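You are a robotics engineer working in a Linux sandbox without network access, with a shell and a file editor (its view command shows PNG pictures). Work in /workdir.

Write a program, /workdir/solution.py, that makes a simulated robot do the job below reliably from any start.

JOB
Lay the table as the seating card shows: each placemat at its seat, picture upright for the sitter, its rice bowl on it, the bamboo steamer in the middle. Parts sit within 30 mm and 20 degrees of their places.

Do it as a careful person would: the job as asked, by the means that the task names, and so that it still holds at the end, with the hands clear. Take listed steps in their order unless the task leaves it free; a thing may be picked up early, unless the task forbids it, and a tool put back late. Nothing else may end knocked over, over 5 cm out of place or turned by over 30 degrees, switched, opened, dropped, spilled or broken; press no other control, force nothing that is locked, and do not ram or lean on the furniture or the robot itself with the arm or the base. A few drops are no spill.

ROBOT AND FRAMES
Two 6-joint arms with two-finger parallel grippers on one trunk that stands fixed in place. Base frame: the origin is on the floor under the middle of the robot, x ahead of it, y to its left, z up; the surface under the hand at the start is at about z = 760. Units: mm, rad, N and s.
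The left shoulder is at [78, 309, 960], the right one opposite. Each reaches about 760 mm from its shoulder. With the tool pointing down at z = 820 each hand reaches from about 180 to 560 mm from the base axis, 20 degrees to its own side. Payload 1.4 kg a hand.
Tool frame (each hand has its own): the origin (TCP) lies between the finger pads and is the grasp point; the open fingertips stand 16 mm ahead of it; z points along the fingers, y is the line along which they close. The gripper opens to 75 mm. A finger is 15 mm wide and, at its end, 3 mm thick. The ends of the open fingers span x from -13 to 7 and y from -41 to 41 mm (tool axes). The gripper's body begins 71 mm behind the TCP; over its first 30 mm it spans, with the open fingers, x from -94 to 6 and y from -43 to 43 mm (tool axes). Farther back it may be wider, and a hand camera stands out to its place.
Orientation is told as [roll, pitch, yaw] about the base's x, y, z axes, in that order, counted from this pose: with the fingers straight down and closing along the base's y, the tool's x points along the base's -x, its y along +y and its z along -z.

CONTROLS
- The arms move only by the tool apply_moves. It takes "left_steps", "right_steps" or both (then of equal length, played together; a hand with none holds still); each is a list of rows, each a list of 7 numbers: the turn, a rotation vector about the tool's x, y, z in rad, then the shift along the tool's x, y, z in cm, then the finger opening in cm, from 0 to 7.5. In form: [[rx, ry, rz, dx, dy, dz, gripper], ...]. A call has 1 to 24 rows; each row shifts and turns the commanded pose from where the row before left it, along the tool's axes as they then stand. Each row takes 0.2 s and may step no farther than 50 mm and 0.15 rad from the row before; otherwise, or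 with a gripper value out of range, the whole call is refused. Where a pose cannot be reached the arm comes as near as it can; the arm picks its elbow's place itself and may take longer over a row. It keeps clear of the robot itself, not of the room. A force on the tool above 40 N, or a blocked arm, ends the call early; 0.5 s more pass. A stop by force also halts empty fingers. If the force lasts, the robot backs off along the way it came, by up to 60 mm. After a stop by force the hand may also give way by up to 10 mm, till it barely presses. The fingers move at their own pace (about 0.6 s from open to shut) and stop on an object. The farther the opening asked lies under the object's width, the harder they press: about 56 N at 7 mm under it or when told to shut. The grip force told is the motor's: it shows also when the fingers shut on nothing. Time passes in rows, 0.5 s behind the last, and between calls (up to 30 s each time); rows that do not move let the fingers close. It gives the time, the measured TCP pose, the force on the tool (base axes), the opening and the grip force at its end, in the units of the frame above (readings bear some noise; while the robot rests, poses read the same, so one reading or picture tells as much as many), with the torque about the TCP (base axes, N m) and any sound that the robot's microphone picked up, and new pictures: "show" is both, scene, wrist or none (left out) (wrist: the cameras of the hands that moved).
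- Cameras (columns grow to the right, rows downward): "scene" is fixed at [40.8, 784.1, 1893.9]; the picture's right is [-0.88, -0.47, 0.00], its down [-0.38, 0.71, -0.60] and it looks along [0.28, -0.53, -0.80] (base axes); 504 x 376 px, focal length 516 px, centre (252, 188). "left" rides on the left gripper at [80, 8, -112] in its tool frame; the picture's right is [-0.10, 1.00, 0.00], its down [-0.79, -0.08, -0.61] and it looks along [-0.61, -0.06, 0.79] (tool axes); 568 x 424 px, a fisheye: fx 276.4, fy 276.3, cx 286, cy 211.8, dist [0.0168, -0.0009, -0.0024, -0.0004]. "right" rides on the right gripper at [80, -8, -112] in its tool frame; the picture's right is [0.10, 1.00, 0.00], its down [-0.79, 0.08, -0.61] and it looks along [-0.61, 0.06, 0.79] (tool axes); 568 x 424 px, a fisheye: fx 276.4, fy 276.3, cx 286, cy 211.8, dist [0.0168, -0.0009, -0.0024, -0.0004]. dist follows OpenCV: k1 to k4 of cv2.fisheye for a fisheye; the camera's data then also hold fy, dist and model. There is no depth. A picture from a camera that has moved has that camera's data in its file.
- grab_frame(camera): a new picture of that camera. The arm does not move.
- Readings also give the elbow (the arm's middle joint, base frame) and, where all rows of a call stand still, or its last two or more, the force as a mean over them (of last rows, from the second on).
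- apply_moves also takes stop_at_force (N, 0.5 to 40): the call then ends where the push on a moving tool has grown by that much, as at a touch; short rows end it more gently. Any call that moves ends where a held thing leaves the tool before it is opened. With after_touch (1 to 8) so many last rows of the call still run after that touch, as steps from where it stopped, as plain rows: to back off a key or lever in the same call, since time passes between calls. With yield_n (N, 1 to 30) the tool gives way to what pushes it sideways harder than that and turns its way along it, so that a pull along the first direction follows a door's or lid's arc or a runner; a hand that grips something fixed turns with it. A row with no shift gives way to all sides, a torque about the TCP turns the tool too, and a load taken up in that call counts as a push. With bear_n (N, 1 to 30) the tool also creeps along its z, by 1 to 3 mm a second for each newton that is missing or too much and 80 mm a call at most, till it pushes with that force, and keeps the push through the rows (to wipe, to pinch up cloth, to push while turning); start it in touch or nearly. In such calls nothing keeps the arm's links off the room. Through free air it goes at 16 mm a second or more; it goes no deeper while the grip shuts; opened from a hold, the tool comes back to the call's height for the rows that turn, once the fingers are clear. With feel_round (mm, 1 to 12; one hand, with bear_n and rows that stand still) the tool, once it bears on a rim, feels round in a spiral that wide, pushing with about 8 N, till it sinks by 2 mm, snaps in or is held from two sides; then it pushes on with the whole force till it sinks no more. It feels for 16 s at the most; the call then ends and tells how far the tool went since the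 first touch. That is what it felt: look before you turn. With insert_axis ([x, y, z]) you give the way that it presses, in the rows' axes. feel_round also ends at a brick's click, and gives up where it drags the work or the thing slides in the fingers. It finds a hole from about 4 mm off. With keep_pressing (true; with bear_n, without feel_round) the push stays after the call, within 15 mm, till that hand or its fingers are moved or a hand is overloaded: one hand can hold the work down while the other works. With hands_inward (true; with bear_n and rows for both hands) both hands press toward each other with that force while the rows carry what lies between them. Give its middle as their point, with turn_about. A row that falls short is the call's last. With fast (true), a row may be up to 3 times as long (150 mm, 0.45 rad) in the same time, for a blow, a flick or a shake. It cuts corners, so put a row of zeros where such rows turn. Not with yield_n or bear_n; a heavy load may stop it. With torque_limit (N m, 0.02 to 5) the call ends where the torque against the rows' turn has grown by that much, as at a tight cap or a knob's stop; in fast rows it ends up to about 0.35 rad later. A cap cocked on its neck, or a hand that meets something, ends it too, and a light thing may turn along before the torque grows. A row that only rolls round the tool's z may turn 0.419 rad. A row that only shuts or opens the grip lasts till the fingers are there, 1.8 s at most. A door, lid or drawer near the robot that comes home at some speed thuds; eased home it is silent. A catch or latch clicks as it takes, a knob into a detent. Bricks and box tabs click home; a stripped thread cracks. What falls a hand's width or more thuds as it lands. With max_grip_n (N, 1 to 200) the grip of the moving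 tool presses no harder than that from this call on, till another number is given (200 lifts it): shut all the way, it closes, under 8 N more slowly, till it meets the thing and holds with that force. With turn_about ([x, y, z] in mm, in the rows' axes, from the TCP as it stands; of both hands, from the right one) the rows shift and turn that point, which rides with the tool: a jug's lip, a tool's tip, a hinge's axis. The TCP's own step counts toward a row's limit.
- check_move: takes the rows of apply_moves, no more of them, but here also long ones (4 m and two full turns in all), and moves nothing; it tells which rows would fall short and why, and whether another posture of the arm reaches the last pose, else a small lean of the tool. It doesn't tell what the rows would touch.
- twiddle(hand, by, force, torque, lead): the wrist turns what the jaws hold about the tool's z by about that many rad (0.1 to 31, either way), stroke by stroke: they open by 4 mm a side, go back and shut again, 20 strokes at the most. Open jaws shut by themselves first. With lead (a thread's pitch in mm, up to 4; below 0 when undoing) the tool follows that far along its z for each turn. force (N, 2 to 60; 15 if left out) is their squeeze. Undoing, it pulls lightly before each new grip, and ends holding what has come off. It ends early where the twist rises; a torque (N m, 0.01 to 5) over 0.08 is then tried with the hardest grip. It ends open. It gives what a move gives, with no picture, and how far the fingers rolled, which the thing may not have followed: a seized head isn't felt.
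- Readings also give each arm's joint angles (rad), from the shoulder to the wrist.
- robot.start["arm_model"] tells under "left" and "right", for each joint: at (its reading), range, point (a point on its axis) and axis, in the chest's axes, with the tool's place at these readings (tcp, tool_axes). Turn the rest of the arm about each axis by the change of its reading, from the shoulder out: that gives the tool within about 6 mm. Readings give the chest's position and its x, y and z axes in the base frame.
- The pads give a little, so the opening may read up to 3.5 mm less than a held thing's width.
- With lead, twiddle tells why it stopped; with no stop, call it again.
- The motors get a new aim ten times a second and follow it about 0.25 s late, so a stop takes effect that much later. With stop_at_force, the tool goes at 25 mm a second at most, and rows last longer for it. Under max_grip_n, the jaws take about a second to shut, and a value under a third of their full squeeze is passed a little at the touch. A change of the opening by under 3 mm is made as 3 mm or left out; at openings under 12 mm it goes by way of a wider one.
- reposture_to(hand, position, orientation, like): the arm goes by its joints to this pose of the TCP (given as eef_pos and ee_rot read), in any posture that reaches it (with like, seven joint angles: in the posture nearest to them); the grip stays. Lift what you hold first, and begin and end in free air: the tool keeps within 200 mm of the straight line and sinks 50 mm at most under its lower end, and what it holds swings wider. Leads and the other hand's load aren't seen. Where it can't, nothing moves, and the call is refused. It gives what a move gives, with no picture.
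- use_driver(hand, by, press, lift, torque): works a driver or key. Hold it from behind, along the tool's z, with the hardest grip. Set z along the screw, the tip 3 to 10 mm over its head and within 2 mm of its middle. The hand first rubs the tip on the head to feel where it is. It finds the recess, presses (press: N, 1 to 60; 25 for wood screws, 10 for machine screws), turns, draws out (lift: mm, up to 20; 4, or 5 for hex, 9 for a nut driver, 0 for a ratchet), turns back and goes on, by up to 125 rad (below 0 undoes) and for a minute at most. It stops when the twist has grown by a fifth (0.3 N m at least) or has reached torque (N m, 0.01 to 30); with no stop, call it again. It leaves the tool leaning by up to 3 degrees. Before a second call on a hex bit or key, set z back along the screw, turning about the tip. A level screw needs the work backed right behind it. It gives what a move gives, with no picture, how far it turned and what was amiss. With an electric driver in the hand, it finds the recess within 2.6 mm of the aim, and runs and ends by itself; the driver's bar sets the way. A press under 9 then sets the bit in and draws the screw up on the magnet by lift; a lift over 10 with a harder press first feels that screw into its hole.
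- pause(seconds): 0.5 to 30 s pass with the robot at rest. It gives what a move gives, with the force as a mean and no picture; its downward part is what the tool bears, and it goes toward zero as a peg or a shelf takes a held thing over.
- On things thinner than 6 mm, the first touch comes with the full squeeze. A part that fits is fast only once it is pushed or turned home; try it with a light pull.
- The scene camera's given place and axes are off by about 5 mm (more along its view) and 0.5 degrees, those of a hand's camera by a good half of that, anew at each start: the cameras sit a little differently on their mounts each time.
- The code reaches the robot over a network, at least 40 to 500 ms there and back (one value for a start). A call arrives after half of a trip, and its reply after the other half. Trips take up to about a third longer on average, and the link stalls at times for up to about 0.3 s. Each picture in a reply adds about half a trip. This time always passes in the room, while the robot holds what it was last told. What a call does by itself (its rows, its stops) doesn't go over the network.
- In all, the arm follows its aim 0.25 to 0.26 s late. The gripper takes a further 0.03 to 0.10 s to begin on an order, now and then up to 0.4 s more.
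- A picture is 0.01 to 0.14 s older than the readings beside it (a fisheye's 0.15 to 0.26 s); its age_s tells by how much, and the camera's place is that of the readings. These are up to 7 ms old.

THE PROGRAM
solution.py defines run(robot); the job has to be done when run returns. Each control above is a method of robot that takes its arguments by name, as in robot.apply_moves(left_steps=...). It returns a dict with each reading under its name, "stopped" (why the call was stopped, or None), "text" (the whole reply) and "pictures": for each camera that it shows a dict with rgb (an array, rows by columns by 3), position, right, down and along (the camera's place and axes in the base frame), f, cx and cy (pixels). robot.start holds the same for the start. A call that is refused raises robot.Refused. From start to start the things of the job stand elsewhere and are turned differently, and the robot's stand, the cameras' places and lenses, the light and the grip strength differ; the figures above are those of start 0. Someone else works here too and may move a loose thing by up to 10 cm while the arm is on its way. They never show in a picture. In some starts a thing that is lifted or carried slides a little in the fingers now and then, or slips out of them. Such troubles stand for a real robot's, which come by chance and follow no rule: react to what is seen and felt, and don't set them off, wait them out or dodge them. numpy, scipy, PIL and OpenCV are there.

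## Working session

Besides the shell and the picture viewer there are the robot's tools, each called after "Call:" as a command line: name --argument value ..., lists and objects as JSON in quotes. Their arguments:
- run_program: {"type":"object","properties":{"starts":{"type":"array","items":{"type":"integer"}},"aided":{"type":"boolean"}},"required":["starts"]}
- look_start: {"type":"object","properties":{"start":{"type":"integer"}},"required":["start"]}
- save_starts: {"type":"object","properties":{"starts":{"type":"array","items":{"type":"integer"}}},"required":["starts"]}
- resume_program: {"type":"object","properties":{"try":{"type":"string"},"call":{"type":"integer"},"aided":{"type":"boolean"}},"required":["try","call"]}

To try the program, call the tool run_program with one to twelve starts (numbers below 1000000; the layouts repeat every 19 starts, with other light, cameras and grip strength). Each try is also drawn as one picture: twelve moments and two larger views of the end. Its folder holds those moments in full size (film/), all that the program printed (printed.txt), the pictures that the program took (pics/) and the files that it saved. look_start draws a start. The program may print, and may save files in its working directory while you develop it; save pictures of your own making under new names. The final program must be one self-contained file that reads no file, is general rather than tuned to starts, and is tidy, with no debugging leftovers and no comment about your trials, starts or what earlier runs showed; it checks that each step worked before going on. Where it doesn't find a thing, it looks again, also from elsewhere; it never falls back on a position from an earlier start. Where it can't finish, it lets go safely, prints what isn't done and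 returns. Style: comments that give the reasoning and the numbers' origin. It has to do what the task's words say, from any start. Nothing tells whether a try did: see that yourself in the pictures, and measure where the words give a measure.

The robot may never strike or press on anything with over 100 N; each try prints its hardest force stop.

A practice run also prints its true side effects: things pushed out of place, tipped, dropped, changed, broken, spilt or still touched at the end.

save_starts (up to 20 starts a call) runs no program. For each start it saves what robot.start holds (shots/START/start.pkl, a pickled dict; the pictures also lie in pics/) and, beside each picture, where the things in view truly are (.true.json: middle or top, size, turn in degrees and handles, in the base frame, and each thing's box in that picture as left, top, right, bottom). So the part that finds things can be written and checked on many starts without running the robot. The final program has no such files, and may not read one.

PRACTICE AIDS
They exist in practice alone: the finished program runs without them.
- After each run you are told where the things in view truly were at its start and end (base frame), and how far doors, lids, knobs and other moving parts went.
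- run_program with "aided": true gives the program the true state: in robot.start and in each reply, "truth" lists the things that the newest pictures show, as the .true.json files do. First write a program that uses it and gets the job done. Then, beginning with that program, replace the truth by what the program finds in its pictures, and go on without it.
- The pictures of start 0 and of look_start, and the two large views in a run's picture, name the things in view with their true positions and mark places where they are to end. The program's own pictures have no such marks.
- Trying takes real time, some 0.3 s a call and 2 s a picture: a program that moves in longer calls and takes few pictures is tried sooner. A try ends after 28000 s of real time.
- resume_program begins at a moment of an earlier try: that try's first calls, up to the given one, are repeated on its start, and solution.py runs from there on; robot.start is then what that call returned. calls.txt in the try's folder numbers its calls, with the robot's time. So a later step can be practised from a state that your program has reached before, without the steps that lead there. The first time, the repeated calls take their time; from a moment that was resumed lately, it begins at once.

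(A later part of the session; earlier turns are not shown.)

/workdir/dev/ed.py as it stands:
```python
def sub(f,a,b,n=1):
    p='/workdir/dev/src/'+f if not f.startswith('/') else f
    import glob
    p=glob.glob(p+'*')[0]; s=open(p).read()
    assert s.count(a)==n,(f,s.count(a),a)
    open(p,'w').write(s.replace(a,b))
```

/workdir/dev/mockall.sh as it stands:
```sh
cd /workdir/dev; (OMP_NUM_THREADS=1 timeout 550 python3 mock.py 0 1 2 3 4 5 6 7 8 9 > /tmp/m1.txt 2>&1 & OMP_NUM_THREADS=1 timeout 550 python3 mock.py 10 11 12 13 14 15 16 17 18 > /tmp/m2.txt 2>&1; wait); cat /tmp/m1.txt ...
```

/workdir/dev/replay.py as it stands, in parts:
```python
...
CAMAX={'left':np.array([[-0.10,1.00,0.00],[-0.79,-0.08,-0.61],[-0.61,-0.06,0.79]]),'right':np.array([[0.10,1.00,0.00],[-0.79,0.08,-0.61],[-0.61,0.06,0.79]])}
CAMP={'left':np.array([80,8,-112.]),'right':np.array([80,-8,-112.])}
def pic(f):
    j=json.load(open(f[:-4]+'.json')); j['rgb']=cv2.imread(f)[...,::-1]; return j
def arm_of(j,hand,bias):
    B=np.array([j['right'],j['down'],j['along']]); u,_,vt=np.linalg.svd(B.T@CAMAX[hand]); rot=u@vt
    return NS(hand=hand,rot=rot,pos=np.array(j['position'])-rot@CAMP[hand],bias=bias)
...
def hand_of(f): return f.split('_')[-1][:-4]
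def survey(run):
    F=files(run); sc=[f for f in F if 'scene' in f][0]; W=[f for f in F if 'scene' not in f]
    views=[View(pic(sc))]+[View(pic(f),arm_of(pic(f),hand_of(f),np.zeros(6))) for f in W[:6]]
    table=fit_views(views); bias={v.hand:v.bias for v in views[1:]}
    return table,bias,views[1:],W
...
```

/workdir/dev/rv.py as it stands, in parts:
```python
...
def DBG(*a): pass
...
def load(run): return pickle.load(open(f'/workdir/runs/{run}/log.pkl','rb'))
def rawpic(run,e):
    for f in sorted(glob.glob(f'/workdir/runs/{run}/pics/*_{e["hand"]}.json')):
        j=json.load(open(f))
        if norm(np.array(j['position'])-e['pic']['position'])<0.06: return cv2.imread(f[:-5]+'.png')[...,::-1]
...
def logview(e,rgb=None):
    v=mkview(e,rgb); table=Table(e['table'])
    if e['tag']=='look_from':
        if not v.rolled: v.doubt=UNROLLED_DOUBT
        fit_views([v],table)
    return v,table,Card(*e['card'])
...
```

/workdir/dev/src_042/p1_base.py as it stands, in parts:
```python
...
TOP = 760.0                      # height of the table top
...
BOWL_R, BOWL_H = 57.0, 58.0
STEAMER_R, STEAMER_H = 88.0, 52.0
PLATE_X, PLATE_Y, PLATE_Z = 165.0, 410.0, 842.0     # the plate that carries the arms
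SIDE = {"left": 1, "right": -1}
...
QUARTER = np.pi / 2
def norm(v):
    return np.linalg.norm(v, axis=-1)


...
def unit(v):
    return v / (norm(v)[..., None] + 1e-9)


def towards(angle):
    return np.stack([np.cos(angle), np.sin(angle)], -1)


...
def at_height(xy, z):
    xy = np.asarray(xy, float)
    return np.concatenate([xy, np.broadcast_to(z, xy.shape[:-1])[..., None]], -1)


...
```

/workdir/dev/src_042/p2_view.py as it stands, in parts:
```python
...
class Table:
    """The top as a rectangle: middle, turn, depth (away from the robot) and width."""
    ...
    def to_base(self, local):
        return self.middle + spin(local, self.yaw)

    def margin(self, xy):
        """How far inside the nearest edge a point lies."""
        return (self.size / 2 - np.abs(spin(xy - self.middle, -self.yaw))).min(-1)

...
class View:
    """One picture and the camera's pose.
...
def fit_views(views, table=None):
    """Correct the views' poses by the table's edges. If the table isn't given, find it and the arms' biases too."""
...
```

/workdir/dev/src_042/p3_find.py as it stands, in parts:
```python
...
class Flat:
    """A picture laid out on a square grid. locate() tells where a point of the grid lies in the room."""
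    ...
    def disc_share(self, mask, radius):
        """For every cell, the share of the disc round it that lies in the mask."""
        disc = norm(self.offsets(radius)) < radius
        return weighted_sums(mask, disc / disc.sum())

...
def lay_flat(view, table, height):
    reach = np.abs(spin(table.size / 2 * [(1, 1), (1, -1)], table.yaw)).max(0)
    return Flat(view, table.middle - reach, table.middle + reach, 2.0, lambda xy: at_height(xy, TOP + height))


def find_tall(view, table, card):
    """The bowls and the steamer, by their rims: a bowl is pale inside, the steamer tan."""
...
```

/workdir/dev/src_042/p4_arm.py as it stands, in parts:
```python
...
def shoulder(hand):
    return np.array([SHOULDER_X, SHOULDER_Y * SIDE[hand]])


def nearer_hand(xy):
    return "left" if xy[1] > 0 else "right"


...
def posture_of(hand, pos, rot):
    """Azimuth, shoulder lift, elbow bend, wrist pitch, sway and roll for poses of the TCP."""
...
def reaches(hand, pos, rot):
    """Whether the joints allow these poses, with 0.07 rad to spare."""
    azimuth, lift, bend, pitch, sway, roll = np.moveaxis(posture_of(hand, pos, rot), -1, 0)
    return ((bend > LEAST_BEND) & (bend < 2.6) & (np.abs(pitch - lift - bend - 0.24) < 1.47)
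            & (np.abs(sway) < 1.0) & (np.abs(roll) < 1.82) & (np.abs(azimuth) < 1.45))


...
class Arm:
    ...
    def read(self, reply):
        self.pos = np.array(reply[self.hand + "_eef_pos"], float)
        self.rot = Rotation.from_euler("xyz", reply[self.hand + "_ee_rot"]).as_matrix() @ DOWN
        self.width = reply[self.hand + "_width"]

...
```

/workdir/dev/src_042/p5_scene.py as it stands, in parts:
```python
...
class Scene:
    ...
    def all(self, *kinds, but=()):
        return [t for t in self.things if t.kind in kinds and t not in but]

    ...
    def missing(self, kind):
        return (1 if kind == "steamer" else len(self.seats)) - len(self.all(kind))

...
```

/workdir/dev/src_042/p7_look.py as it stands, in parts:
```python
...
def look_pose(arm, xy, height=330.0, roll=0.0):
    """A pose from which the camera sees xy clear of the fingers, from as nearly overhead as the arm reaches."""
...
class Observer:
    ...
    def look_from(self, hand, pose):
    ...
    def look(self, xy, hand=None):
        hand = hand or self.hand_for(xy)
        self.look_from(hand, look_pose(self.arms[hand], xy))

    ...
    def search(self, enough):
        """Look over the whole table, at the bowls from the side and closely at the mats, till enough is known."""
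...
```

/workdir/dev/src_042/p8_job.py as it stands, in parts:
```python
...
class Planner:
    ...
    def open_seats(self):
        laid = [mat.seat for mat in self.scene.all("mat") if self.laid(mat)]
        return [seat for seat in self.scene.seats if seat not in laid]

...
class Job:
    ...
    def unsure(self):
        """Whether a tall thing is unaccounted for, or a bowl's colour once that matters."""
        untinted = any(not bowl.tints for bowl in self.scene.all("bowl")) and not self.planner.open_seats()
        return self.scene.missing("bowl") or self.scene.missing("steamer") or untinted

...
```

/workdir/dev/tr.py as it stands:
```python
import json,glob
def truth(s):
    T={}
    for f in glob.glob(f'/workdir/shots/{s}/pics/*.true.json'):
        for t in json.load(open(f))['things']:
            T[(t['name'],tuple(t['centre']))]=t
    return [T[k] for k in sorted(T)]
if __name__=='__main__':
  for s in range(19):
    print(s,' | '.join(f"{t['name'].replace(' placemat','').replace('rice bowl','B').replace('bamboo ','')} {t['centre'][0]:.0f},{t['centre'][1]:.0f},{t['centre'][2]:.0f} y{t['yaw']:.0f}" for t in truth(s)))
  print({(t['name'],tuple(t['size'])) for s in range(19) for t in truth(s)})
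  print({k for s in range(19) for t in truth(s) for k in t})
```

View /tmp/v.png

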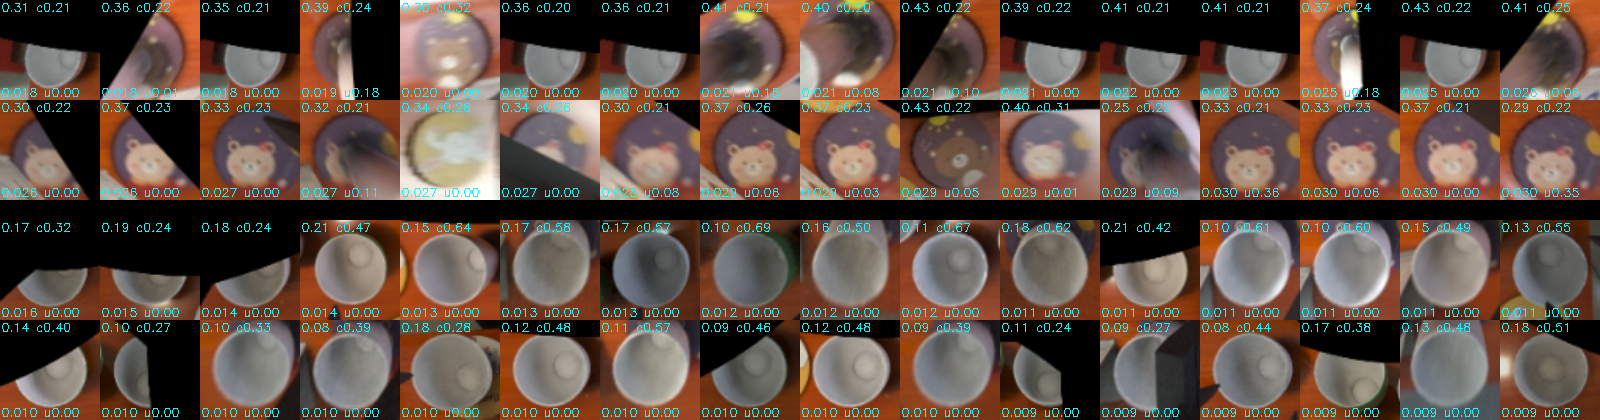

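```bash
cd /workdir/dev; cat > t_steam.py <<'E'
from rv import *
from multiprocessing import Pool
def one(run):
    L=load(run); out=[]
    for k,e in enumerate(L):
        if e['table'] is None or not e['truth'] or k%3: continue
        T=[np.array(x['centre'][:2]) for x in e['truth'] if 'steamer' in x['name']]
        if not T: continue
        rgb=rawpic(run,e)
        if rgb is None: continue
        v,table,card=logview(e,rgb)
        flat=lay_flat(v,table,STEAMER_H); red,green,blue=np.moveaxis(flat.rgb,-1,0)
        dark = red < 0.9 * np.median(np.append(red[flat.seen & (flat.wood > 0.8)], 0))
        disc=norm(flat.xy-T[0])<STEAMER_R-4; w=disc&flat.seen
        if w.sum()<0.8*disc.sum() or norm(at_height(T[0],TOP)-v.eye)>560: continue
        parts=[flat.wood<0.8,blue<0.72*green,green<red,dark]
        out.append([np.all(parts,0)[w].mean()]+[p[w].mean() for p in parts]+[any(t.kind=='steamer' for t in find_tall(v,table,card))])
    return run,np.array(out)
if __name__=='__main__':
    runs=[f.split('/')[-2] for f in sorted(glob.glob('/workdir/runs/*/log.pkl')) if f.split('/')[-2][:3] in ('034','037','038','041')]
    with Pool(2) as p:
        for run,o in p.map(one,runs,1):
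            if len(o): print(run,len(o),'min',o[:,0].min().round(2),'med',np.median(o[:,:5],0),'found',o[:,5].mean().round(2))
E
OMP_NUM_THREADS=1 timeout 570 python3 t_steam.py
```

```text
034_start21 5 min 0.55 med [0.58 0.99 0.64 1.   0.75] found 1.0
034_start23 4 min 0.53 med [0.61 0.99 0.68 0.9  0.77] found 1.0
034_start25 5 min 0.41 med [0.57 0.99 0.61 0.99 0.82] found 1.0
034_start27 2 min 0.67 med [0.68 1.   0.69 1.   0.95] found 1.0
034_start28 7 min 0.61 med [0.66 1.   0.67 1.   0.83] found 1.0
034_start29 6 min 0.57 med [0.6  1.   0.66 1.   0.78] found 1.0
034_start30 3 min 0.62 med [0.62 1.   0.67 0.99 0.82] found 1.0
034_start32 6 min 0.55 med [0.59 1.   0.68 1.   0.71] found 1.0
034_start33 3 min 0.56 med [0.62 1.   0.68 1.   0.76] found 1.0
034_start34 8 min 0.52 med [0.6  1.   0.64 0.73 0.76] found 1.0
034_start36 7 min 0.54 med [0.64 1.   0.69 1.   0.78] found 1.0
034_start37 5 min 0.52 med [0.61 1.   0.64 1.   0.79] found 1.0
037_start38 4 min 0.57 med [0.58 1.   0.63 0.99 0.81] found 1.0
037_start39 6 min 0.58 med [0.66 1.   0.67 1.   0.89] found 1.0
037_start40 4 min 0.54 med [0.61 1.   0.64 0.98 0.81] found 1.0
037_start41 7 min 0.52 med [0.61 1.   0.65 1.   0.76] found 1.0
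037_start42 6 min 0.58 med [0.62 1.   0.64 1.   0.79] found 1.0
037_start43 6 min 0.53 med [0.61 1.   0.67 1.   0.73] found 1.0
037_start46 9 min 0.57 med [0.6  1.   0.64 1.   0.75] found 1.0
037_start49 3 min 0.57 med [0.69 1.   0.69 0.9  0.97] found 1.0
037_start50 5 min 0.46 med [0.61 1.   0.68 0.99 0.81] found 1.0
037_start51 9 min 0.52 med [0.58 1.   0.66 1.   0.73] found 1.0
037_start56 5 min 0.56 med [0.6  1.   0.69 1.   0.75] found 1.0
038_start45 5 min 0.58 med [0.62 1.   0.65 0.77 0.8 ] found 1.0
038_start57 38 min 0.59 med [0.71 1.   0.71 1.   1.  ] found 1.0
038_start58 6 min 0.61 med [0.62 1.   0.67 1.   0.75] found 1.0
038_start59 2 min 0.52 med [0.55 1.   0.62 1.   0.72] found 1.0
038_start60 2 min 0.61 med [0.65 1.   0.67 0.84 0.89] found 1.0
038_start61 6 min 0.55 med [0.64 1.   0.66 1.   0.85] found 1.0
038_start62 4 min 0.54 med [0.64 1.   0.68 1.   0.83] found 1.0
038_start63 4 min 0.58 med [0.64 1.   0.67 0.98 0.85] found 1.0
038_start65 5 min 0.58 med [0.61 1.   0.64 1.   0.89] found 1.0
038_start66 9 min 0.52 med [0.57 1.   0.58 0.81 0.77] found 1.0
038_start67 4 min 0.53 med [0.69 1.   0.7  0.99 0.84] found 1.0
038_start68 3 min 0.58 med [0.6  1.   0.67 1.   0.73] found 1.0
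041_start57 4 min 0.58 med [0.63 1.   0.66 1.   0.78] found 1.0
041_start62 4 min 0.6 med [0.64 1.   0.67 1.   0.81] found 1.0
041_start69 6 min 0.47 med [0.63 1.   0.68 1.   0.76] found 1.0
041_start70 5 min 0.5 med [0.6  1.   0.68 0.97 0.81] found 1.0
041_start71 4 min 0.5 med [0.6  0.99 0.67 0.86 0.79] found 1.0
041_start72 5 min 0.55 med [0.63 1.   0.69 1.   0.75] found 1.0
041_start73 52 min 0.26 med [0.37 0.68 0.71 0.9  0.7 ] found 0.96
041_start74 4 min 0.56 med [0.65 1.   0.69 1.   0.81] found 1.0
041_start75 5 min 0.51 med [0.64 1.   0.67 1.   0.84] found 1.0
041_start76 6 min 0.53 med [0.61 1.   0.64 0.75 0.84] found 1.0
041_start77 5 min 0.59 med [0.62 1.   0.64 0.99 0.79] found 1.0
041_start80 3 min 0.61 med [0.64 1.   0.69 1.   0.85] found 1.0
```

```bash
cd /workdir/dev; cat > cover.py <<'E'
from replay import *
j0={h:pic(f'/workdir/runs/043_start105/pics/000_{h}.png') for h in SIDE}
def fake(hand,pose):
    j=dict(j0[hand]); pos,rot=pose; j['position']=pos+rot@CAMP[hand]; j['right'],j['down'],j['along']=unit(CAMAX[hand])@rot.T
    return View(j,NS(hand=hand,rot=rot,pos=pos,bias=np.zeros(6)))
def cover(views,table):
    best=None
    for v in views:
        flat=lay_flat(v,table,BOWL_H); pts=at_height(flat.xy,TOP+BOWL_H)
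        cross=v.eye+(pts-v.eye)*((PLATE_Z-v.eye[2])/(TOP+BOWL_H-v.eye[2]))
        seen=flat.seen&~((cross[...,0]<PLATE_X)&(np.abs(cross[...,1])<PLATE_Y))
        s=flat.disc_share(seen,BOWL_R-4)*(norm(pts-v.eye)<560); best=s if best is None else np.maximum(best,s)
    return flat,best
def arm(h): return NS(hand=h,bias=np.zeros(6))
def show(extra=lambda t:[]):
    ims=[]
    for c in ((568,-12),(520,-15),(520,42),(522,-66)):
        table=Table([*c,0.058,700,1240])
        sweep=[table.to_base(np.array([x,side*y])) for side in (1,-1) for x,y in ((-220,130),(-200,450),(130,450),(100,130))]
        views=[fake(nearer_hand(xy),look_pose(arm(nearer_hand(xy)),xy)) for xy in sweep]+[fake(*e) for e in extra(table)]
        flat,b=cover(views,table); on=(table.margin(flat.xy)>40)&((flat.xy[...,0]>PLATE_X+45)|(np.abs(flat.xy[...,1])>PLATE_Y))
        print(c,'share<.5: %.3f  <.75: %.3f'%((b[on]<.5).mean(),(b[on]<.75).mean()),flat.xy[on&(b<.5)].min(0,initial=9999),flat.xy[on&(b<.5)].max(0,initial=-9999))
        ims.append(cv2.resize((np.clip(b,0,1)*255*on+60*~on).astype(np.uint8)[::-1,::-1],(640,380)))
    cv2.imwrite('/tmp/v.png',np.vstack([np.hstack(ims[:2]),np.hstack(ims[2:])]))
if __name__=='__main__': show()
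E
python3 cover.py
```

```text
(568, -12) share<.5: 0.034  <.75: 0.065 [ 232.65 -599.25] [910.65 584.75]
(520, -15) share<.5: 0.012  <.75: 0.050 [ 184.65 -602.25] [862.65 581.75]
(520, 42) share<.5: 0.010  <.75: 0.048 [ 186.65 -545.25] [840.65 634.75]
(522, -66) share<.5: 0.016  <.75: 0.054 [ 182.65 -627.25] [864.65 530.75]
```

View /tmp/v.png

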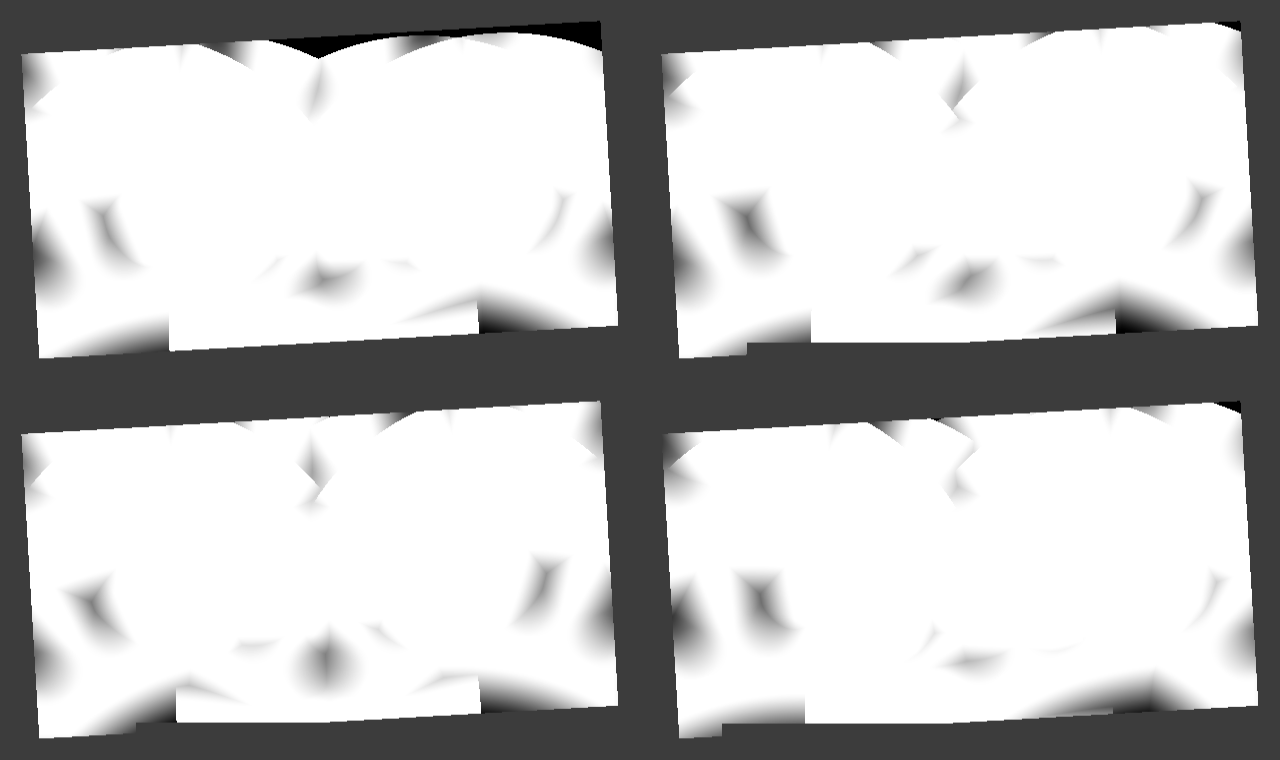

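```bash
cd /workdir/dev; cat > /tmp/t.py <<'E'
import sys; sys.path.insert(0,'/workdir/dev')
from cover import *
for sg in (-1,1):
  for az in (0,0.3,0.6):
    print('sign',sg,'az',az)
    P=[(h,look_pose(arm(h),shoulder(h)+260*towards(az*SIDE[h]),roll=sg*SIDE[h]*QUARTER)) for h in SIDE]
    print([(p[0].round(),reaches(h,*p),posture_of(h,*p).round(2)) for h,p in P][0])
    show(lambda t:P); cv2.imwrite(f'/tmp/c{sg}_{az}.png',cv2.imread('/tmp/v.png')[380:])
cv2.imwrite('/tmp/v.png',cv2.resize(np.vstack([np.hstack([cv2.imread(f'/tmp/c{sg}_{az}.png') for sg in (-1,1)]) for az in (0,0.3,0.6)]),None,fx=.6,fy=.6))
E
python3 /tmp/t.py | cut -c1-150
```

```text
sign -1 az 0
(array([313., 306., 978.]), np.True_, array([ 0.2 , -0.08,  1.67,  3.11, -0.01, -1.37]))
(568, -12) share<.5: 0.025  <.75: 0.047 [ 232.65 -599.25] [910.65 584.75]
(520, -15) share<.5: 0.004  <.75: 0.030 [ 184.65 -602.25] [862.65 581.75]
(520, 42) share<.5: 0.003  <.75: 0.035 [ 186.65 -543.25] [840.65 634.75]
(522, -66) share<.5: 0.008  <.75: 0.030 [ 182.65 -627.25] [864.65 530.75]
sign -1 az 0.3
(array([300., 381., 978.]), np.True_, array([ 0.5 , -0.08,  1.67,  3.11, -0.01, -1.37]))
(568, -12) share<.5: 0.024  <.75: 0.041 [ 394.65 -599.25] [910.65 584.75]
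(520, -15) share<.5: 0.004  <.75: 0.022 [ 340.65 -602.25] [862.65 581.75]
(520, 42) share<.5: 0.001  <.75: 0.022 [ 186.65 -545.25] [840.65 634.75]
(522, -66) share<.5: 0.004  <.75: 0.019 [ 182.65 -627.25] [864.65 530.75]
sign -1 az 0.6
(array([266., 448., 978.]), np.True_, array([ 0.8 , -0.08,  1.67,  3.11, -0.01, -1.37]))
(568, -12) share<.5: 0.025  <.75: 0.042 [ 240.65 -575.25] [910.65 584.75]
(520, -15) share<.5: 0.003  <.75: 0.026 [ 218.65 -576.25] [862.65 581.75]
(520, 42) share<.5: 0.002  <.75: 0.024 [ 228.65 -319.25] [840.65 634.75]
(522, -66) share<.5: 0.005  <.75: 0.025 [ 210.65 -627.25] [864.65 530.75]
sign 1 az 0
(array([313., 294., 978.]), np.True_, array([-0.2 , -0.08,  1.67,  3.11,  0.01,  1.37]))
(568, -12) share<.5: 0.027  <.75: 0.054 [ 232.65 -599.25] [910.65 584.75]
(520, -15) share<.5: 0.005  <.75: 0.033 [ 234.65 -602.25] [862.65 581.75]
(520, 42) share<.5: 0.002  <.75: 0.033 [ 186.65 -545.25] [840.65 634.75]
(522, -66) share<.5: 0.011  <.75: 0.034 [ 182.65 -627.25] [864.65 530.75]
sign 1 az 0.3
(array([304., 369., 978.]), np.True_, array([ 0.1 , -0.08,  1.67,  3.11,  0.01,  1.37]))
(568, -12) share<.5: 0.026  <.75: 0.044 [ 394.65 -599.25] [910.65 584.75]
(520, -15) share<.5: 0.004  <.75: 0.024 [ 340.65 -602.25] [862.65 581.75]
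(520, 42) share<.5: 0.002  <.75: 0.024 [ 326.65 -545.25] [840.65 634.75]
(522, -66) share<.5: 0.005  <.75: 0.028 [ 212.65 -627.25] [864.65 530.75]
sign 1 az 0.6
(array([273., 438., 978.]), np.True_, array([ 0.4 , -0.08,  1.67,  3.11,  0.01,  1.37]))
(568, -12) share<.5: 0.024  <.75: 0.038 [ 240.65 -575.25] [910.65 584.75]
(520, -15) share<.5: 0.003  <.75: 0.026 [ 218.65 -576.25] [862.65 581.75]
(520, 42) share<.5: 0.002  <.75: 0.024 [ 228.65 -311.25] [840.65 634.75]
(522, -66) share<.5: 0.005  <.75: 0.025 [ 210.65 -627.25] [864.65 530.75]
```

View /tmp/v.png

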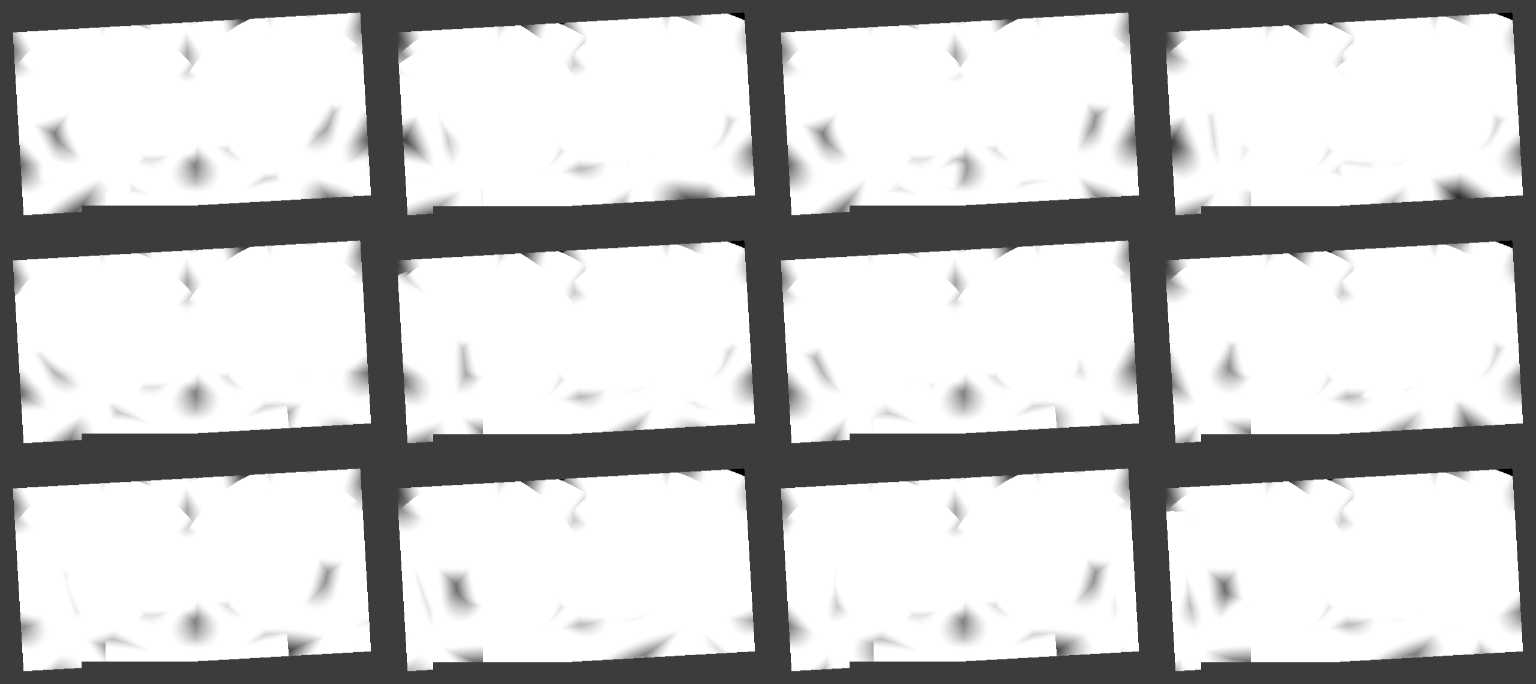

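```bash
cd /workdir/dev; diff -r src src_042 && cat > e_60.py <<'E'
from ed import sub
sub('p3','''        pale = flat.rgb.max(-1) - flat.rgb.min(-1) < 0.25 * flat.rgb.max(-1)
''','''        # Under a warm lamp white is some 0.3 saturated.
        pale = flat.rgb.max(-1) - flat.rgb.min(-1) < 0.38 * flat.rgb.max(-1)
''')
sub('p3','''            if kind == "bowl" and clearness < 0.3 and (green[within] > 1.6 * np.median(green[within])).mean() > 0.1:
                continue                         # a light face on a grey mat: a bowl is plain inside
''','''            # Its shares of red, green and blue vary by 0.015 at most in a bowl, by about 0.03 on a pale mat.
            shares = flat.rgb[within] / (flat.rgb[within].sum(-1, keepdims=True) + 1)
            if kind == "bowl" and shares.std(0).max() > 0.0165:
                continue
''')
sub('p7','''                self.look(xy)
        for roll in (-QUARTER, QUARTER):
''','''                self.look(xy)
        for hand, side in SIDE.items():
            # The strip just before a shoulder shows only to a rolled camera, whose picture is wider that way.
            if scene.missing("bowl") or scene.missing("steamer"):
                xy = shoulder(hand) + 260 * towards(0.3 * side)
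                self.look_from(hand, look_pose(self.arms[hand], xy, roll=-side * QUARTER))
        for roll in (-QUARTER, QUARTER):
''')
sub('p8','''        self.made_way = set()    # pairs of a thing and a mat that it has been moved for
''','''        self.made_way = set()    # pairs of a thing and a mat that it has been moved for
        self.bad_spots = []      # where a parked thing didn't come to stand: something unseen may be there
''')
sub('p8','''        toll = np.maximum(far[good] - 430, 0)
''','''        toll = np.maximum(far[good] - 430, 0) + sum(200 * (norm(cells[good] - xy) < 110) for xy in self.bad_spots)
''')
sub('p8','''        failed = norm(thing.xy - start) < 0.6 * norm(step.end - start) - 4
''','''        if step.label.startswith("park") and min(norm(thing.xy - step.end) - 40, norm(thing.xy - start) - 15) > 0:
            self.planner.bad_spots.append(step.end)
        failed = norm(thing.xy - start) < 0.6 * norm(step.end - start) - 4
''')
sub('p8','''    def search(self, enough):
        if self.searches and not enough():
''','''    def search(self, enough, keep=0):
        if self.searches > keep and not enough():
''')
sub('p8','''        self.searches = 6            # that may still be made in vain
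''','''        self.searches = 7            # that may still be made in vain
''')
sub('p8','''            self.search(lambda: not self.unsure())
''','''            self.search(lambda: not self.unsure(), 3 * bool(self.planner.open_seats()))     # keep some for later
''')
E
python3 e_60.py; grep -n "searches" src/*.py mock.py; python3 replay.py 043_start105 | cut -c1-200
```

```text
src/p8_job.py:312:        self.searches = 7            # that may still be made in vain
src/p8_job.py:321:        if self.searches > keep and not enough():
src/p8_job.py:324:            self.searches -= not enough()
src/p8_job.py:345:            if scene.missing("mat") and self.searches:
[ 517.63  -17.33    0.06  699.99 1240.52] {'left': array([ 1.05, -0.09,  1.19,  0.02, -0.02,  0.  ]), 'right': array([-1.55, -0.15, -0.19,  0.03, -0.01, -0.01])}
s/000_left.png [('bowl', array([265., 175.]), 3), ('bowl', array([264., 367.]), 3)]
/000_right.png [('bowl', array([495., 301.]), 14), ('bowl', array([ 265., -303.]), 8), ('bowl', array([ 259., -515.]), 11)]
s/003_left.png [('bowl', array([492., 299.]), 3)]
s/006_left.png [('steamer', array([ 511., -358.]), 13)]
/009_right.png [('steamer', array([ 509., -364.]), 4)]
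/012_right.png [('bowl', array([494., 298.]), 10)]
[ 266.65 -302.63] 0.4872584 0.79937613 0.7403157
```

```bash
cd /workdir/dev; python3 - <<'E'
from ed import sub
sub('p8','''3 * bool(self.planner.open_seats()))     # keep some for later''','''3 if self.planner.open_seats() else 1)     # keep some for later''')
E
cat > t_cmp.py <<'E'
from replay import *
from multiprocessing import Pool
OLD={'DBG':DBG}; exec(''.join(open(f).read() for f in sorted(glob.glob('/workdir/dev/src_042/p*.py'))),OLD)
def one(run):
    table,bias,views,W=survey(run); out=[]; n=0
    for f in W[::3]:
        j=pic(f); h=hand_of(f); v=View(j,arm_of(j,h,bias[h])); fit_views([v],table)
        a=[t for t in OLD['find_tall'](v,table,None) if t.kind=='bowl']; b=[t for t in find_tall(v,table,None) if t.kind=='bowl']; n+=len(a)
        for tag,p,q in (('lost',a,b),('new',b,a)):
            for t in p:
                if all(norm(t.xy-u.xy)>6 for u in q):
                    fl=Flat(v,t.xy-90,t.xy+90,2.0,lambda xy:at_height(xy,TOP+BOWL_H)); out.append((tag,run[-3:],f.split('/')[-1][:5],round(t.doubt),fl.rgb.astype(np.uint8)))
    return n,out
if __name__=='__main__':
    runs=[d.split('/')[-1] for d in sorted(glob.glob('/workdir/runs/04[23]_*'))]
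    with Pool(2) as p: R=p.map(one,runs,1)
    O=sorted(sum((o for n,o in R),[]),key=lambda o:o[:3]); print(sum(n for n,o in R),sum(o[0]=='lost' for o in O),sum(o[0]=='new' for o in O))
    t=[]
    for o in O:
        im=cv2.resize(o[4][...,::-1].copy(),(100,100)); cv2.putText(im,o[0]+' '+o[1],(1,11),0,.4,(255,255,0),1); cv2.putText(im,f'{o[2]} d{o[3]}',(1,96),0,.4,(255,255,0),1); t.append(im)
    while len(t)%14: t.append(t[0]*0)
    cv2.imwrite('/tmp/v.png',np.vstack([np.hstack(t[i:i+14]) for i in range(0,len(t),14)]))
E
OMP_NUM_THREADS=1 timeout 570 python3 t_cmp.py
```

```text
733 0 13
```

View /tmp/v.png

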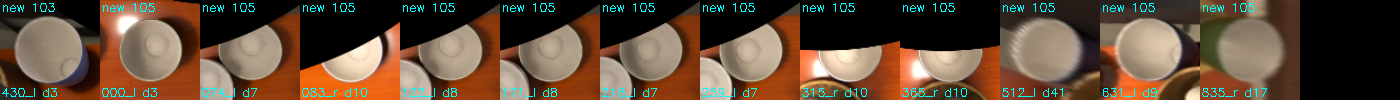

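```bash
cd /workdir; sh dev/mockall.sh | cut -c1-200
```

```text
0 26 kkkpMppdppdddSdddTddcccccc ok cardgap [65, 8] 4s
1 28 kkkKKpMppdppdddSddTdddcccccc ok cardgap [-17, 126] 5s
2 26 kkkppMpdppdddSddddddcccccc ok cardgap [-3, 60] 5s
3 27 kkkKKpMppdppdddSdddddcccccc ok cardgap [120, -6] 6s
4 28 kkkKKpMppdppdddSSddTddcccccc ok cardgap [-23, 133] 5s
5 32 kkkKKpppddmddMppSdSSddddddcccccc ok cardgap [54, -12] 9s
6 27 kkkppddmdMpppdpdTddddcccccc ok cardgap [28, 28] 5s
7 31 HkkppMpppdTdppddTdSddddddcccccc ok cardgap [28, 28] 8s
8 29 kkkKKpppddmTdMpppddddddcccccc ok cardgap [80, -6] 6s
9 27 kkkpMppddppdddSddddddcccccc ok cardgap [28, 28] 6s
10 24 kkkpMppdppdddSddddcccccc ok cardgap [52, -1] 5s
11 25 kkkpppddSdddpdppdddcccccc ok cardgap [28, 28] 5s
12 28 kkkKKppMppdppddddSddddcccccc ok cardgap [-11, 54] 7s
13 24 kkkpMppdppdddSddddCccccc ok cardgap [28, 28] 4s
14 31 kkkppMpppdTdppddTdSddTdddcccccc ok cardgap [28, 28] 5s
15 28 kkkKKppMppdppdddSdddTdcccccc ok cardgap [56, -11] 4s
16 37 kkkKKpkkkkppMpppddpdddTdSdTddddcccccc ok cardgap [124, -8] 12s
17 30 kkkpMppddpppdddSddTdddTdcccccc ok cardgap [28, 28] 6s
18 29 HkkKpppddmddMppddpddTddcccccc ok cardgap [96, 0] 9s
```

```bash
cd /workdir; python3 dev/tidy.py; cp solution.py dev/solution_044.py; cp -r dev/src dev/src_044; diff dev/solution_042.py solution.py
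```

```text
undefined set() lines 2025
536c536,537
<         pale = flat.rgb.max(-1) - flat.rgb.min(-1) < 0.25 * flat.rgb.max(-1)
---
>         # Under a warm lamp white is some 0.3 saturated.
>         pale = flat.rgb.max(-1) - flat.rgb.min(-1) < 0.38 * flat.rgb.max(-1)
551,552c552,555
<             if kind == "bowl" and clearness < 0.3 and (green[within] > 1.6 * np.median(green[within])).mean() > 0.1:
<                 continue                         # a light face on a grey mat: a bowl is plain inside
---
>             # Its shares of red, green and blue vary by 0.015 at most in a bowl, by about 0.03 on a pale mat.
>             shares = flat.rgb[within] / (flat.rgb[within].sum(-1, keepdims=True) + 1)
>             if kind == "bowl" and shares.std(0).max() > 0.0165:
>                 continue
1487a1491,1495
>         for hand, side in SIDE.items():
>             # The strip just before a shoulder shows only to a rolled camera, whose picture is wider that way.
>             if scene.missing("bowl") or scene.missing("steamer"):
>                 xy = shoulder(hand) + 260 * towards(0.3 * side)
>                 self.look_from(hand, look_pose(self.arms[hand], xy, roll=-side * QUARTER))
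1596a1605
>         self.bad_spots = []      # where a parked thing didn't come to stand: something unseen may be there
1847c1856
<         toll = np.maximum(far[good] - 430, 0)
---
>         toll = np.maximum(far[good] - 430, 0) + sum(200 * (norm(cells[good] - xy) < 110) for xy in self.bad_spots)
1869c1878
<         self.searches = 6            # that may still be made in vain
---
>         self.searches = 7            # that may still be made in vain
1877,1878c1886,1887
<     def search(self, enough):
<         if self.searches and not enough():
---
>     def search(self, enough, keep=0):
>         if self.searches > keep and not enough():
1885c1894
<             self.search(lambda: not self.unsure())
---
>             self.search(lambda: not self.unsure(), 3 if self.planner.open_seats() else 1)     # keep some for later
1972a1982,1983
>         if step.label.startswith("park") and min(norm(thing.xy - step.end) - 40, norm(thing.xy - start) - 15) > 0:
>             self.planner.bad_spots.append(step.end)
```

Call:
run_program --starts '[105,114,115,116,117,118,119,120,121,122,123,124]' --aided false

```text
start 105: the program ran to its end; ended at 994 s after 585 calls; force stops 0; side effects: none; picture: runs/044_start105/film.png
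truly, at the start (base frame, mm): cat placemat middle [504.0, -110.0, 762.0], turned -20.0 degrees; rice bowl middle [267.0, 176.0, 789.0], turned -82.0 degrees; rabbit placemat middle [532.0, 79.0, 766.0], turned -150.0 degrees; rice bowl middle [266.0, 371.0, 789.0], turned -37.0 degrees; pink bear placemat middle [541.0, 81.0, 762.0], turned 95.0 degrees; rice bowl middle [494.0, 301.0, 789.0], turned -95.0 degrees; brown bear placemat middle [485.0, -30.0, 770.0], turned -158.0 degrees; rice bowl middle [264.0, -513.0, 789.0], turned -104.0 degrees; dog placemat middle [523.0, -94.0, 766.0], turned 55.0 degrees; rice bowl middle [270.0, -301.0, 789.0], turned 121.0 degrees; bamboo steamer middle [512.0, -362.0, 786.0], turned 144.0 degrees
truly, at the end (base frame, mm): cat placemat middle [284.0, -33.0, 762.0], turned -85.0 degrees; rice bowl middle [274.0, -32.0, 793.0], turned -107.0 degrees; rabbit placemat middle [482.0, 470.0, 762.0], turned -175.0 degrees; rice bowl middle [477.0, 466.0, 793.0], turned -72.0 degrees; pink bear placemat middle [643.0, 265.0, 762.0], turned 93.0 degrees; rice bowl middle [641.0, 261.0, 793.0], turned 163.0 degrees; brown bear placemat middle [673.0, -293.0, 762.0], turned 96.0 degrees; rice bowl middle [675.0, -285.0, 793.0], turned 65.0 degrees; dog placemat middle [541.0, -503.0, 762.0], turned 8.0 degrees; rice bowl middle [535.0, -507.0, 793.0], turned 156.0 degrees; bamboo steamer middle [495.0, -17.0, 786.0], turned 156.0 degrees
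Next: park a bowl, [493. 299.] to [308. 501.]
Next: park a bowl, [ 269. -301.] to [ 339. -388.]
Next: park a steamer, [ 510. -364.] to [ 319. -219.]
Next: peel a mat off, [485. -28.] to [347.   9.]
Next: peel a mat off, [448. -28.] to [347.  -1.]
Next: skim a mat off, [532.  78.] to [510. 110.]
Next: peel a mat off, [520.  98.] to [492. 214.]
Next: peel a mat off, [463. 119.] to [442. 262.]
Next: peel a mat off, [438. 259.] to [419. 288.]
Next: drag a mat to its seat, [522. 139.] to [645. 262.]
Next: drag a mat to its seat, [408. 280.] to [479. 473.]
Next: turn a mat, [478. 490.] to [494. 402.]
Next: drag a mat to its seat, [489. 402.] to [479. 473.]
Next: peel a mat off, [523. -93.] to [544.  80.]
Next: peel a mat off, [531. -86.] to [557.  76.]
Next: peel a mat off, [549.  41.] to [559.  74.]
Next: drag a mat aside, [370.   0.] to [401. 106.]
Next: drag a mat aside, [ 504. -110.] to [410. -64.]
Next: drag a mat aside, [468. -91.] to [410. -64.]
Next: drag a mat aside, [421. -61.] to [400. -64.]
Next: drag a mat to its seat, [565.  68.] to [ 548. -284.]
Next: drag a mat to its seat, [ 558. -282.] to [ 535. -511.]
Next: drag a mat to its seat, [408. -64.] to [279. -33.]
Next: drag a mat to its seat, [389. 113.] to [ 582. -291.]
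Next: drag a mat to its seat, [ 589. -273.] to [ 668. -298.]
Next: drag a mat to its seat, [ 667. -301.] to [ 672. -296.]
Next: set a bowl in its place, [ 262. -515.] to [ 672. -293.]
Next: set a bowl in its place, [ 672. -305.] to [ 672. -293.]
Next: set a bowl in its place, [313. 494.] to [643. 260.]
Next: set a bowl in its place, [ 334. -398.] to [ 536. -510.]
Next: set a bowl in its place, [265. 368.] to [480. 469.]
Next: set a bowl in its place, [266. 177.] to [281. -33.]
Next: set a steamer in its place, [ 316. -221.] to [500. -20.]
The table is laid.

start 114: the program ran to its end; ended at 1058 s after 582 calls; force stops 1, the hardest at 40 N; side effects: none; picture: runs/044_start114/film.png
truly, at the start (base frame, mm): cat placemat middle [504.0, -119.0, 762.0], turned -24.0 degrees; rice bowl middle [340.0, 219.0, 789.0], turned 6.0 degrees; rabbit placemat middle [545.0, 67.0, 766.0], turned -154.0 degrees; rice bowl middle [321.0, 381.0, 789.0], turned 170.0 degrees; pink bear placemat middle [553.0, 69.0, 762.0], turned 91.0 degrees; rice bowl middle [559.0, 307.0, 789.0], turned 80.0 degrees; brown bear placemat middle [491.0, -38.0, 770.0], turned -162.0 degrees; rice bowl middle [360.0, -523.0, 789.0], turned -78.0 degrees; dog placemat middle [524.0, -104.0, 766.0], turned 51.0 degrees; rice bowl middle [326.0, -239.0, 789.0], turned -92.0 degrees; bamboo steamer middle [590.0, -387.0, 786.0], turned 72.0 degrees
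truly, at the end (base frame, mm): cat placemat middle [329.0, -15.0, 762.0], turned -81.0 degrees; rice bowl middle [326.0, -18.0, 793.0], turned -24.0 degrees; rabbit placemat middle [528.0, 469.0, 762.0], turned -174.0 degrees; rice bowl middle [525.0, 464.0, 793.0], turned -116.0 degrees; pink bear placemat middle [696.0, 268.0, 762.0], turned 90.0 degrees; rice bowl middle [691.0, 258.0, 793.0], turned 129.0 degrees; brown bear placemat middle [733.0, -275.0, 762.0], turned 102.0 degrees; rice bowl middle [723.0, -285.0, 793.0], turned -97.0 degrees; dog placemat middle [583.0, -503.0, 762.0], turned 1.0 degrees; rice bowl middle [574.0, -509.0, 793.0], turned -31.0 degrees; bamboo steamer middle [548.0, -19.0, 786.0], turned 8.0 degrees
Next: park a bowl, [563. 306.] to [371. 513.]
Next: park a bowl, [ 353. -524.] to [ 334. -580.]
Next: park a steamer, [ 587. -389.] to [ 365. -408.]
Next: peel a mat off, [490. -36.] to [358.  40.]
Next: peel a mat off, [420. -20.] to [369.  14.]
Next: peel a mat off, [ 523. -104.] to [ 643. -188.]
Could not peel a mat off: right arm: stopped in row 5 (right hand): the force on the tool passed its limit at 40 N (the readings are from after the stop); the commanded pose is now the measured one
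Next: peel a mat off, [527. -93.] to [ 629. -224.]
Next: peel a mat off, [ 609. -107.] to [ 584. -288.]
Next: drag a mat to its seat, [ 606. -290.] to [ 580. -514.]
Next: turn a mat, [ 583. -533.] to [ 559. -469.]
Next: drag a mat to its seat, [ 557. -468.] to [ 580. -514.]
Next: skim a mat off, [548.  65.] to [527.  97.]
Next: peel a mat off, [514. 101.] to [534. 263.]
Next: peel a mat off, [535. 249.] to [535. 287.]
Next: drag a mat to its seat, [536. 283.] to [533. 476.]
Next: drag a mat to its seat, [542.  92.] to [698. 263.]
Next: drag a mat to its seat, [691. 236.] to [698. 263.]
Next: drag a mat aside, [ 504. -125.] to [ 472. -133.]
Next: drag a mat to its seat, [364.  47.] to [601.  22.]
Next: drag a mat to its seat, [597.  20.] to [ 652. -119.]
Next: drag a mat to its seat, [616.   1.] to [ 653. -147.]
Next: drag a mat to its seat, [ 678. -123.] to [ 657. -262.]
Next: drag a mat to its seat, [ 656. -214.] to [ 723. -289.]
Next: drag a mat to its seat, [ 734. -271.] to [ 723. -289.]
Next: drag a mat to its seat, [ 476. -130.] to [327. -31.]
Next: turn a mat, [315. -20.] to [368. -58.]
Next: drag a mat to its seat, [377. -76.] to [327. -31.]
Next: set a bowl in its place, [ 336. -579.] to [ 726. -285.]
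Next: set a bowl in its place, [373. 506.] to [698. 262.]
Next: set a bowl in its place, [ 322. -241.] to [ 578. -511.]
Next: set a bowl in its place, [322. 381.] to [531. 471.]
Next: set a bowl in its place, [339. 217.] to [326. -23.]
Next: set a steamer in its place, [ 361. -408.] to [549. -20.]
The table is laid.

start 115: the program ran to its end; ended at 947 s after 537 calls; force stops 1, the hardest at 40 N; side effects: none; picture: runs/044_start115/film.png
truly, at the start (base frame, mm): cat placemat middle [496.0, -110.0, 762.0], turned -28.0 degrees; rice bowl middle [355.0, 164.0, 789.0], turned 174.0 degrees; rabbit placemat middle [551.0, 73.0, 766.0], turned -158.0 degrees; rice bowl middle [311.0, 321.0, 789.0], turned 84.0 degrees; pink bear placemat middle [560.0, 74.0, 762.0], turned 87.0 degrees; rice bowl middle [515.0, 283.0, 789.0], turned 41.0 degrees; brown bear placemat middle [489.0, -28.0, 770.0], turned -166.0 degrees; rice bowl middle [346.0, -484.0, 789.0], turned -51.0 degrees; dog placemat middle [517.0, -97.0, 766.0], turned 47.0 degrees; rice bowl middle [318.0, -233.0, 789.0], turned -88.0 degrees; bamboo steamer middle [567.0, -380.0, 786.0], turned -37.0 degrees
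truly, at the end (base frame, mm): cat placemat middle [329.0, -21.0, 762.0], turned -81.0 degrees; rice bowl middle [329.0, -25.0, 793.0], turned 160.0 degrees; rabbit placemat middle [531.0, 479.0, 762.0], turned -175.0 degrees; rice bowl middle [527.0, 481.0, 793.0], turned 160.0 degrees; pink bear placemat middle [682.0, 273.0, 762.0], turned 89.0 degrees; rice bowl middle [687.0, 270.0, 793.0], turned 93.0 degrees; brown bear placemat middle [728.0, -278.0, 762.0], turned 94.0 degrees; rice bowl middle [720.0, -277.0, 793.0], turned -118.0 degrees; dog placemat middle [586.0, -508.0, 762.0], turned -9.0 degrees; rice bowl middle [583.0, -515.0, 793.0], turned -21.0 degrees; bamboo steamer middle [554.0, -15.0, 786.0], turned -103.0 degrees
Next: park a bowl, [515. 281.] to [342. 462.]
Next: park a bowl, [ 342. -487.] to [ 328. -570.]
Next: park a steamer, [ 563. -383.] to [ 369. -407.]
Next: ease the card off a seat
Next: ease the card off a seat
Next: ease the card off a seat
Next: peel a mat off, [491. -27.] to [353.  10.]
Next: skim a mat off, [550.  74.] to [537.  95.]
Next: peel a mat off, [529. 114.] to [544. 286.]
Could not peel a mat off: left arm: stopped in row 6 (left hand): the force on the tool passed its limit at 40 N (the readings are from after the stop); the commanded pose is now the measured one
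Next: peel a mat off, [517. 129.] to [536. 282.]
Next: drag a mat to its seat, [521. 288.] to [531. 477.]
Next: drag a mat to its seat, [549.  99.] to [675. 271.]
Next: drag a mat to its seat, [515. 463.] to [531. 477.]
Next: peel a mat off, [513. -97.] to [ 600. -192.]
Next: peel a mat off, [ 603. -191.] to [ 603. -267.]
Next: drag a mat to its seat, [ 617. -269.] to [ 584. -507.]
Next: drag a mat to its seat, [350.   1.] to [589.  70.]
Next: drag a mat to its seat, [585.  67.] to [664. -58.]
Next: turn a mat, [667. -34.] to [ 687. -180.]
Next: turn a mat, [ 688. -175.] to [ 632. -283.]
Next: drag a mat to its seat, [ 646. -289.] to [ 725. -282.]
Next: drag a mat to its seat, [ 572. -521.] to [ 584. -507.]
Next: drag a mat to its seat, [ 502. -117.] to [329. -26.]
Next: turn a mat, [324. -19.] to [370. -57.]
Next: drag a mat to its seat, [380. -65.] to [329. -26.]
Next: set a bowl in its place, [ 320. -572.] to [ 724. -281.]
Next: set a bowl in its place, [ 715. -291.] to [ 725. -282.]
Next: set a bowl in its place, [345. 461.] to [688. 267.]
Next: set a bowl in its place, [ 317. -236.] to [ 582. -509.]
Next: set a bowl in its place, [311. 320.] to [531. 476.]
Next: set a bowl in its place, [354. 164.] to [328. -24.]
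Next: set a steamer in its place, [ 365. -411.] to [550. -16.]
The table is laid.

start 116: the program ran to its end; ended at 1041 s after 590 calls; force stops 0; side effects: none; picture: runs/044_start116/film.png
truly, at the start (base frame, mm): cat placemat middle [505.0, -114.0, 762.0], turned -18.0 degrees; rice bowl middle [320.0, 211.0, 789.0], turned -109.0 degrees; rabbit placemat middle [527.0, 75.0, 766.0], turned -148.0 degrees; rice bowl middle [353.0, 378.0, 789.0], turned 166.0 degrees; pink bear placemat middle [536.0, 77.0, 762.0], turned 97.0 degrees; rice bowl middle [546.0, 325.0, 789.0], turned -88.0 degrees; brown bear placemat middle [484.0, -35.0, 770.0], turned -156.0 degrees; rice bowl middle [376.0, -467.0, 789.0], turned -16.0 degrees; dog placemat middle [524.0, -98.0, 766.0], turned 57.0 degrees; rice bowl middle [313.0, -235.0, 789.0], turned -7.0 degrees; bamboo steamer middle [589.0, -389.0, 786.0], turned -50.0 degrees
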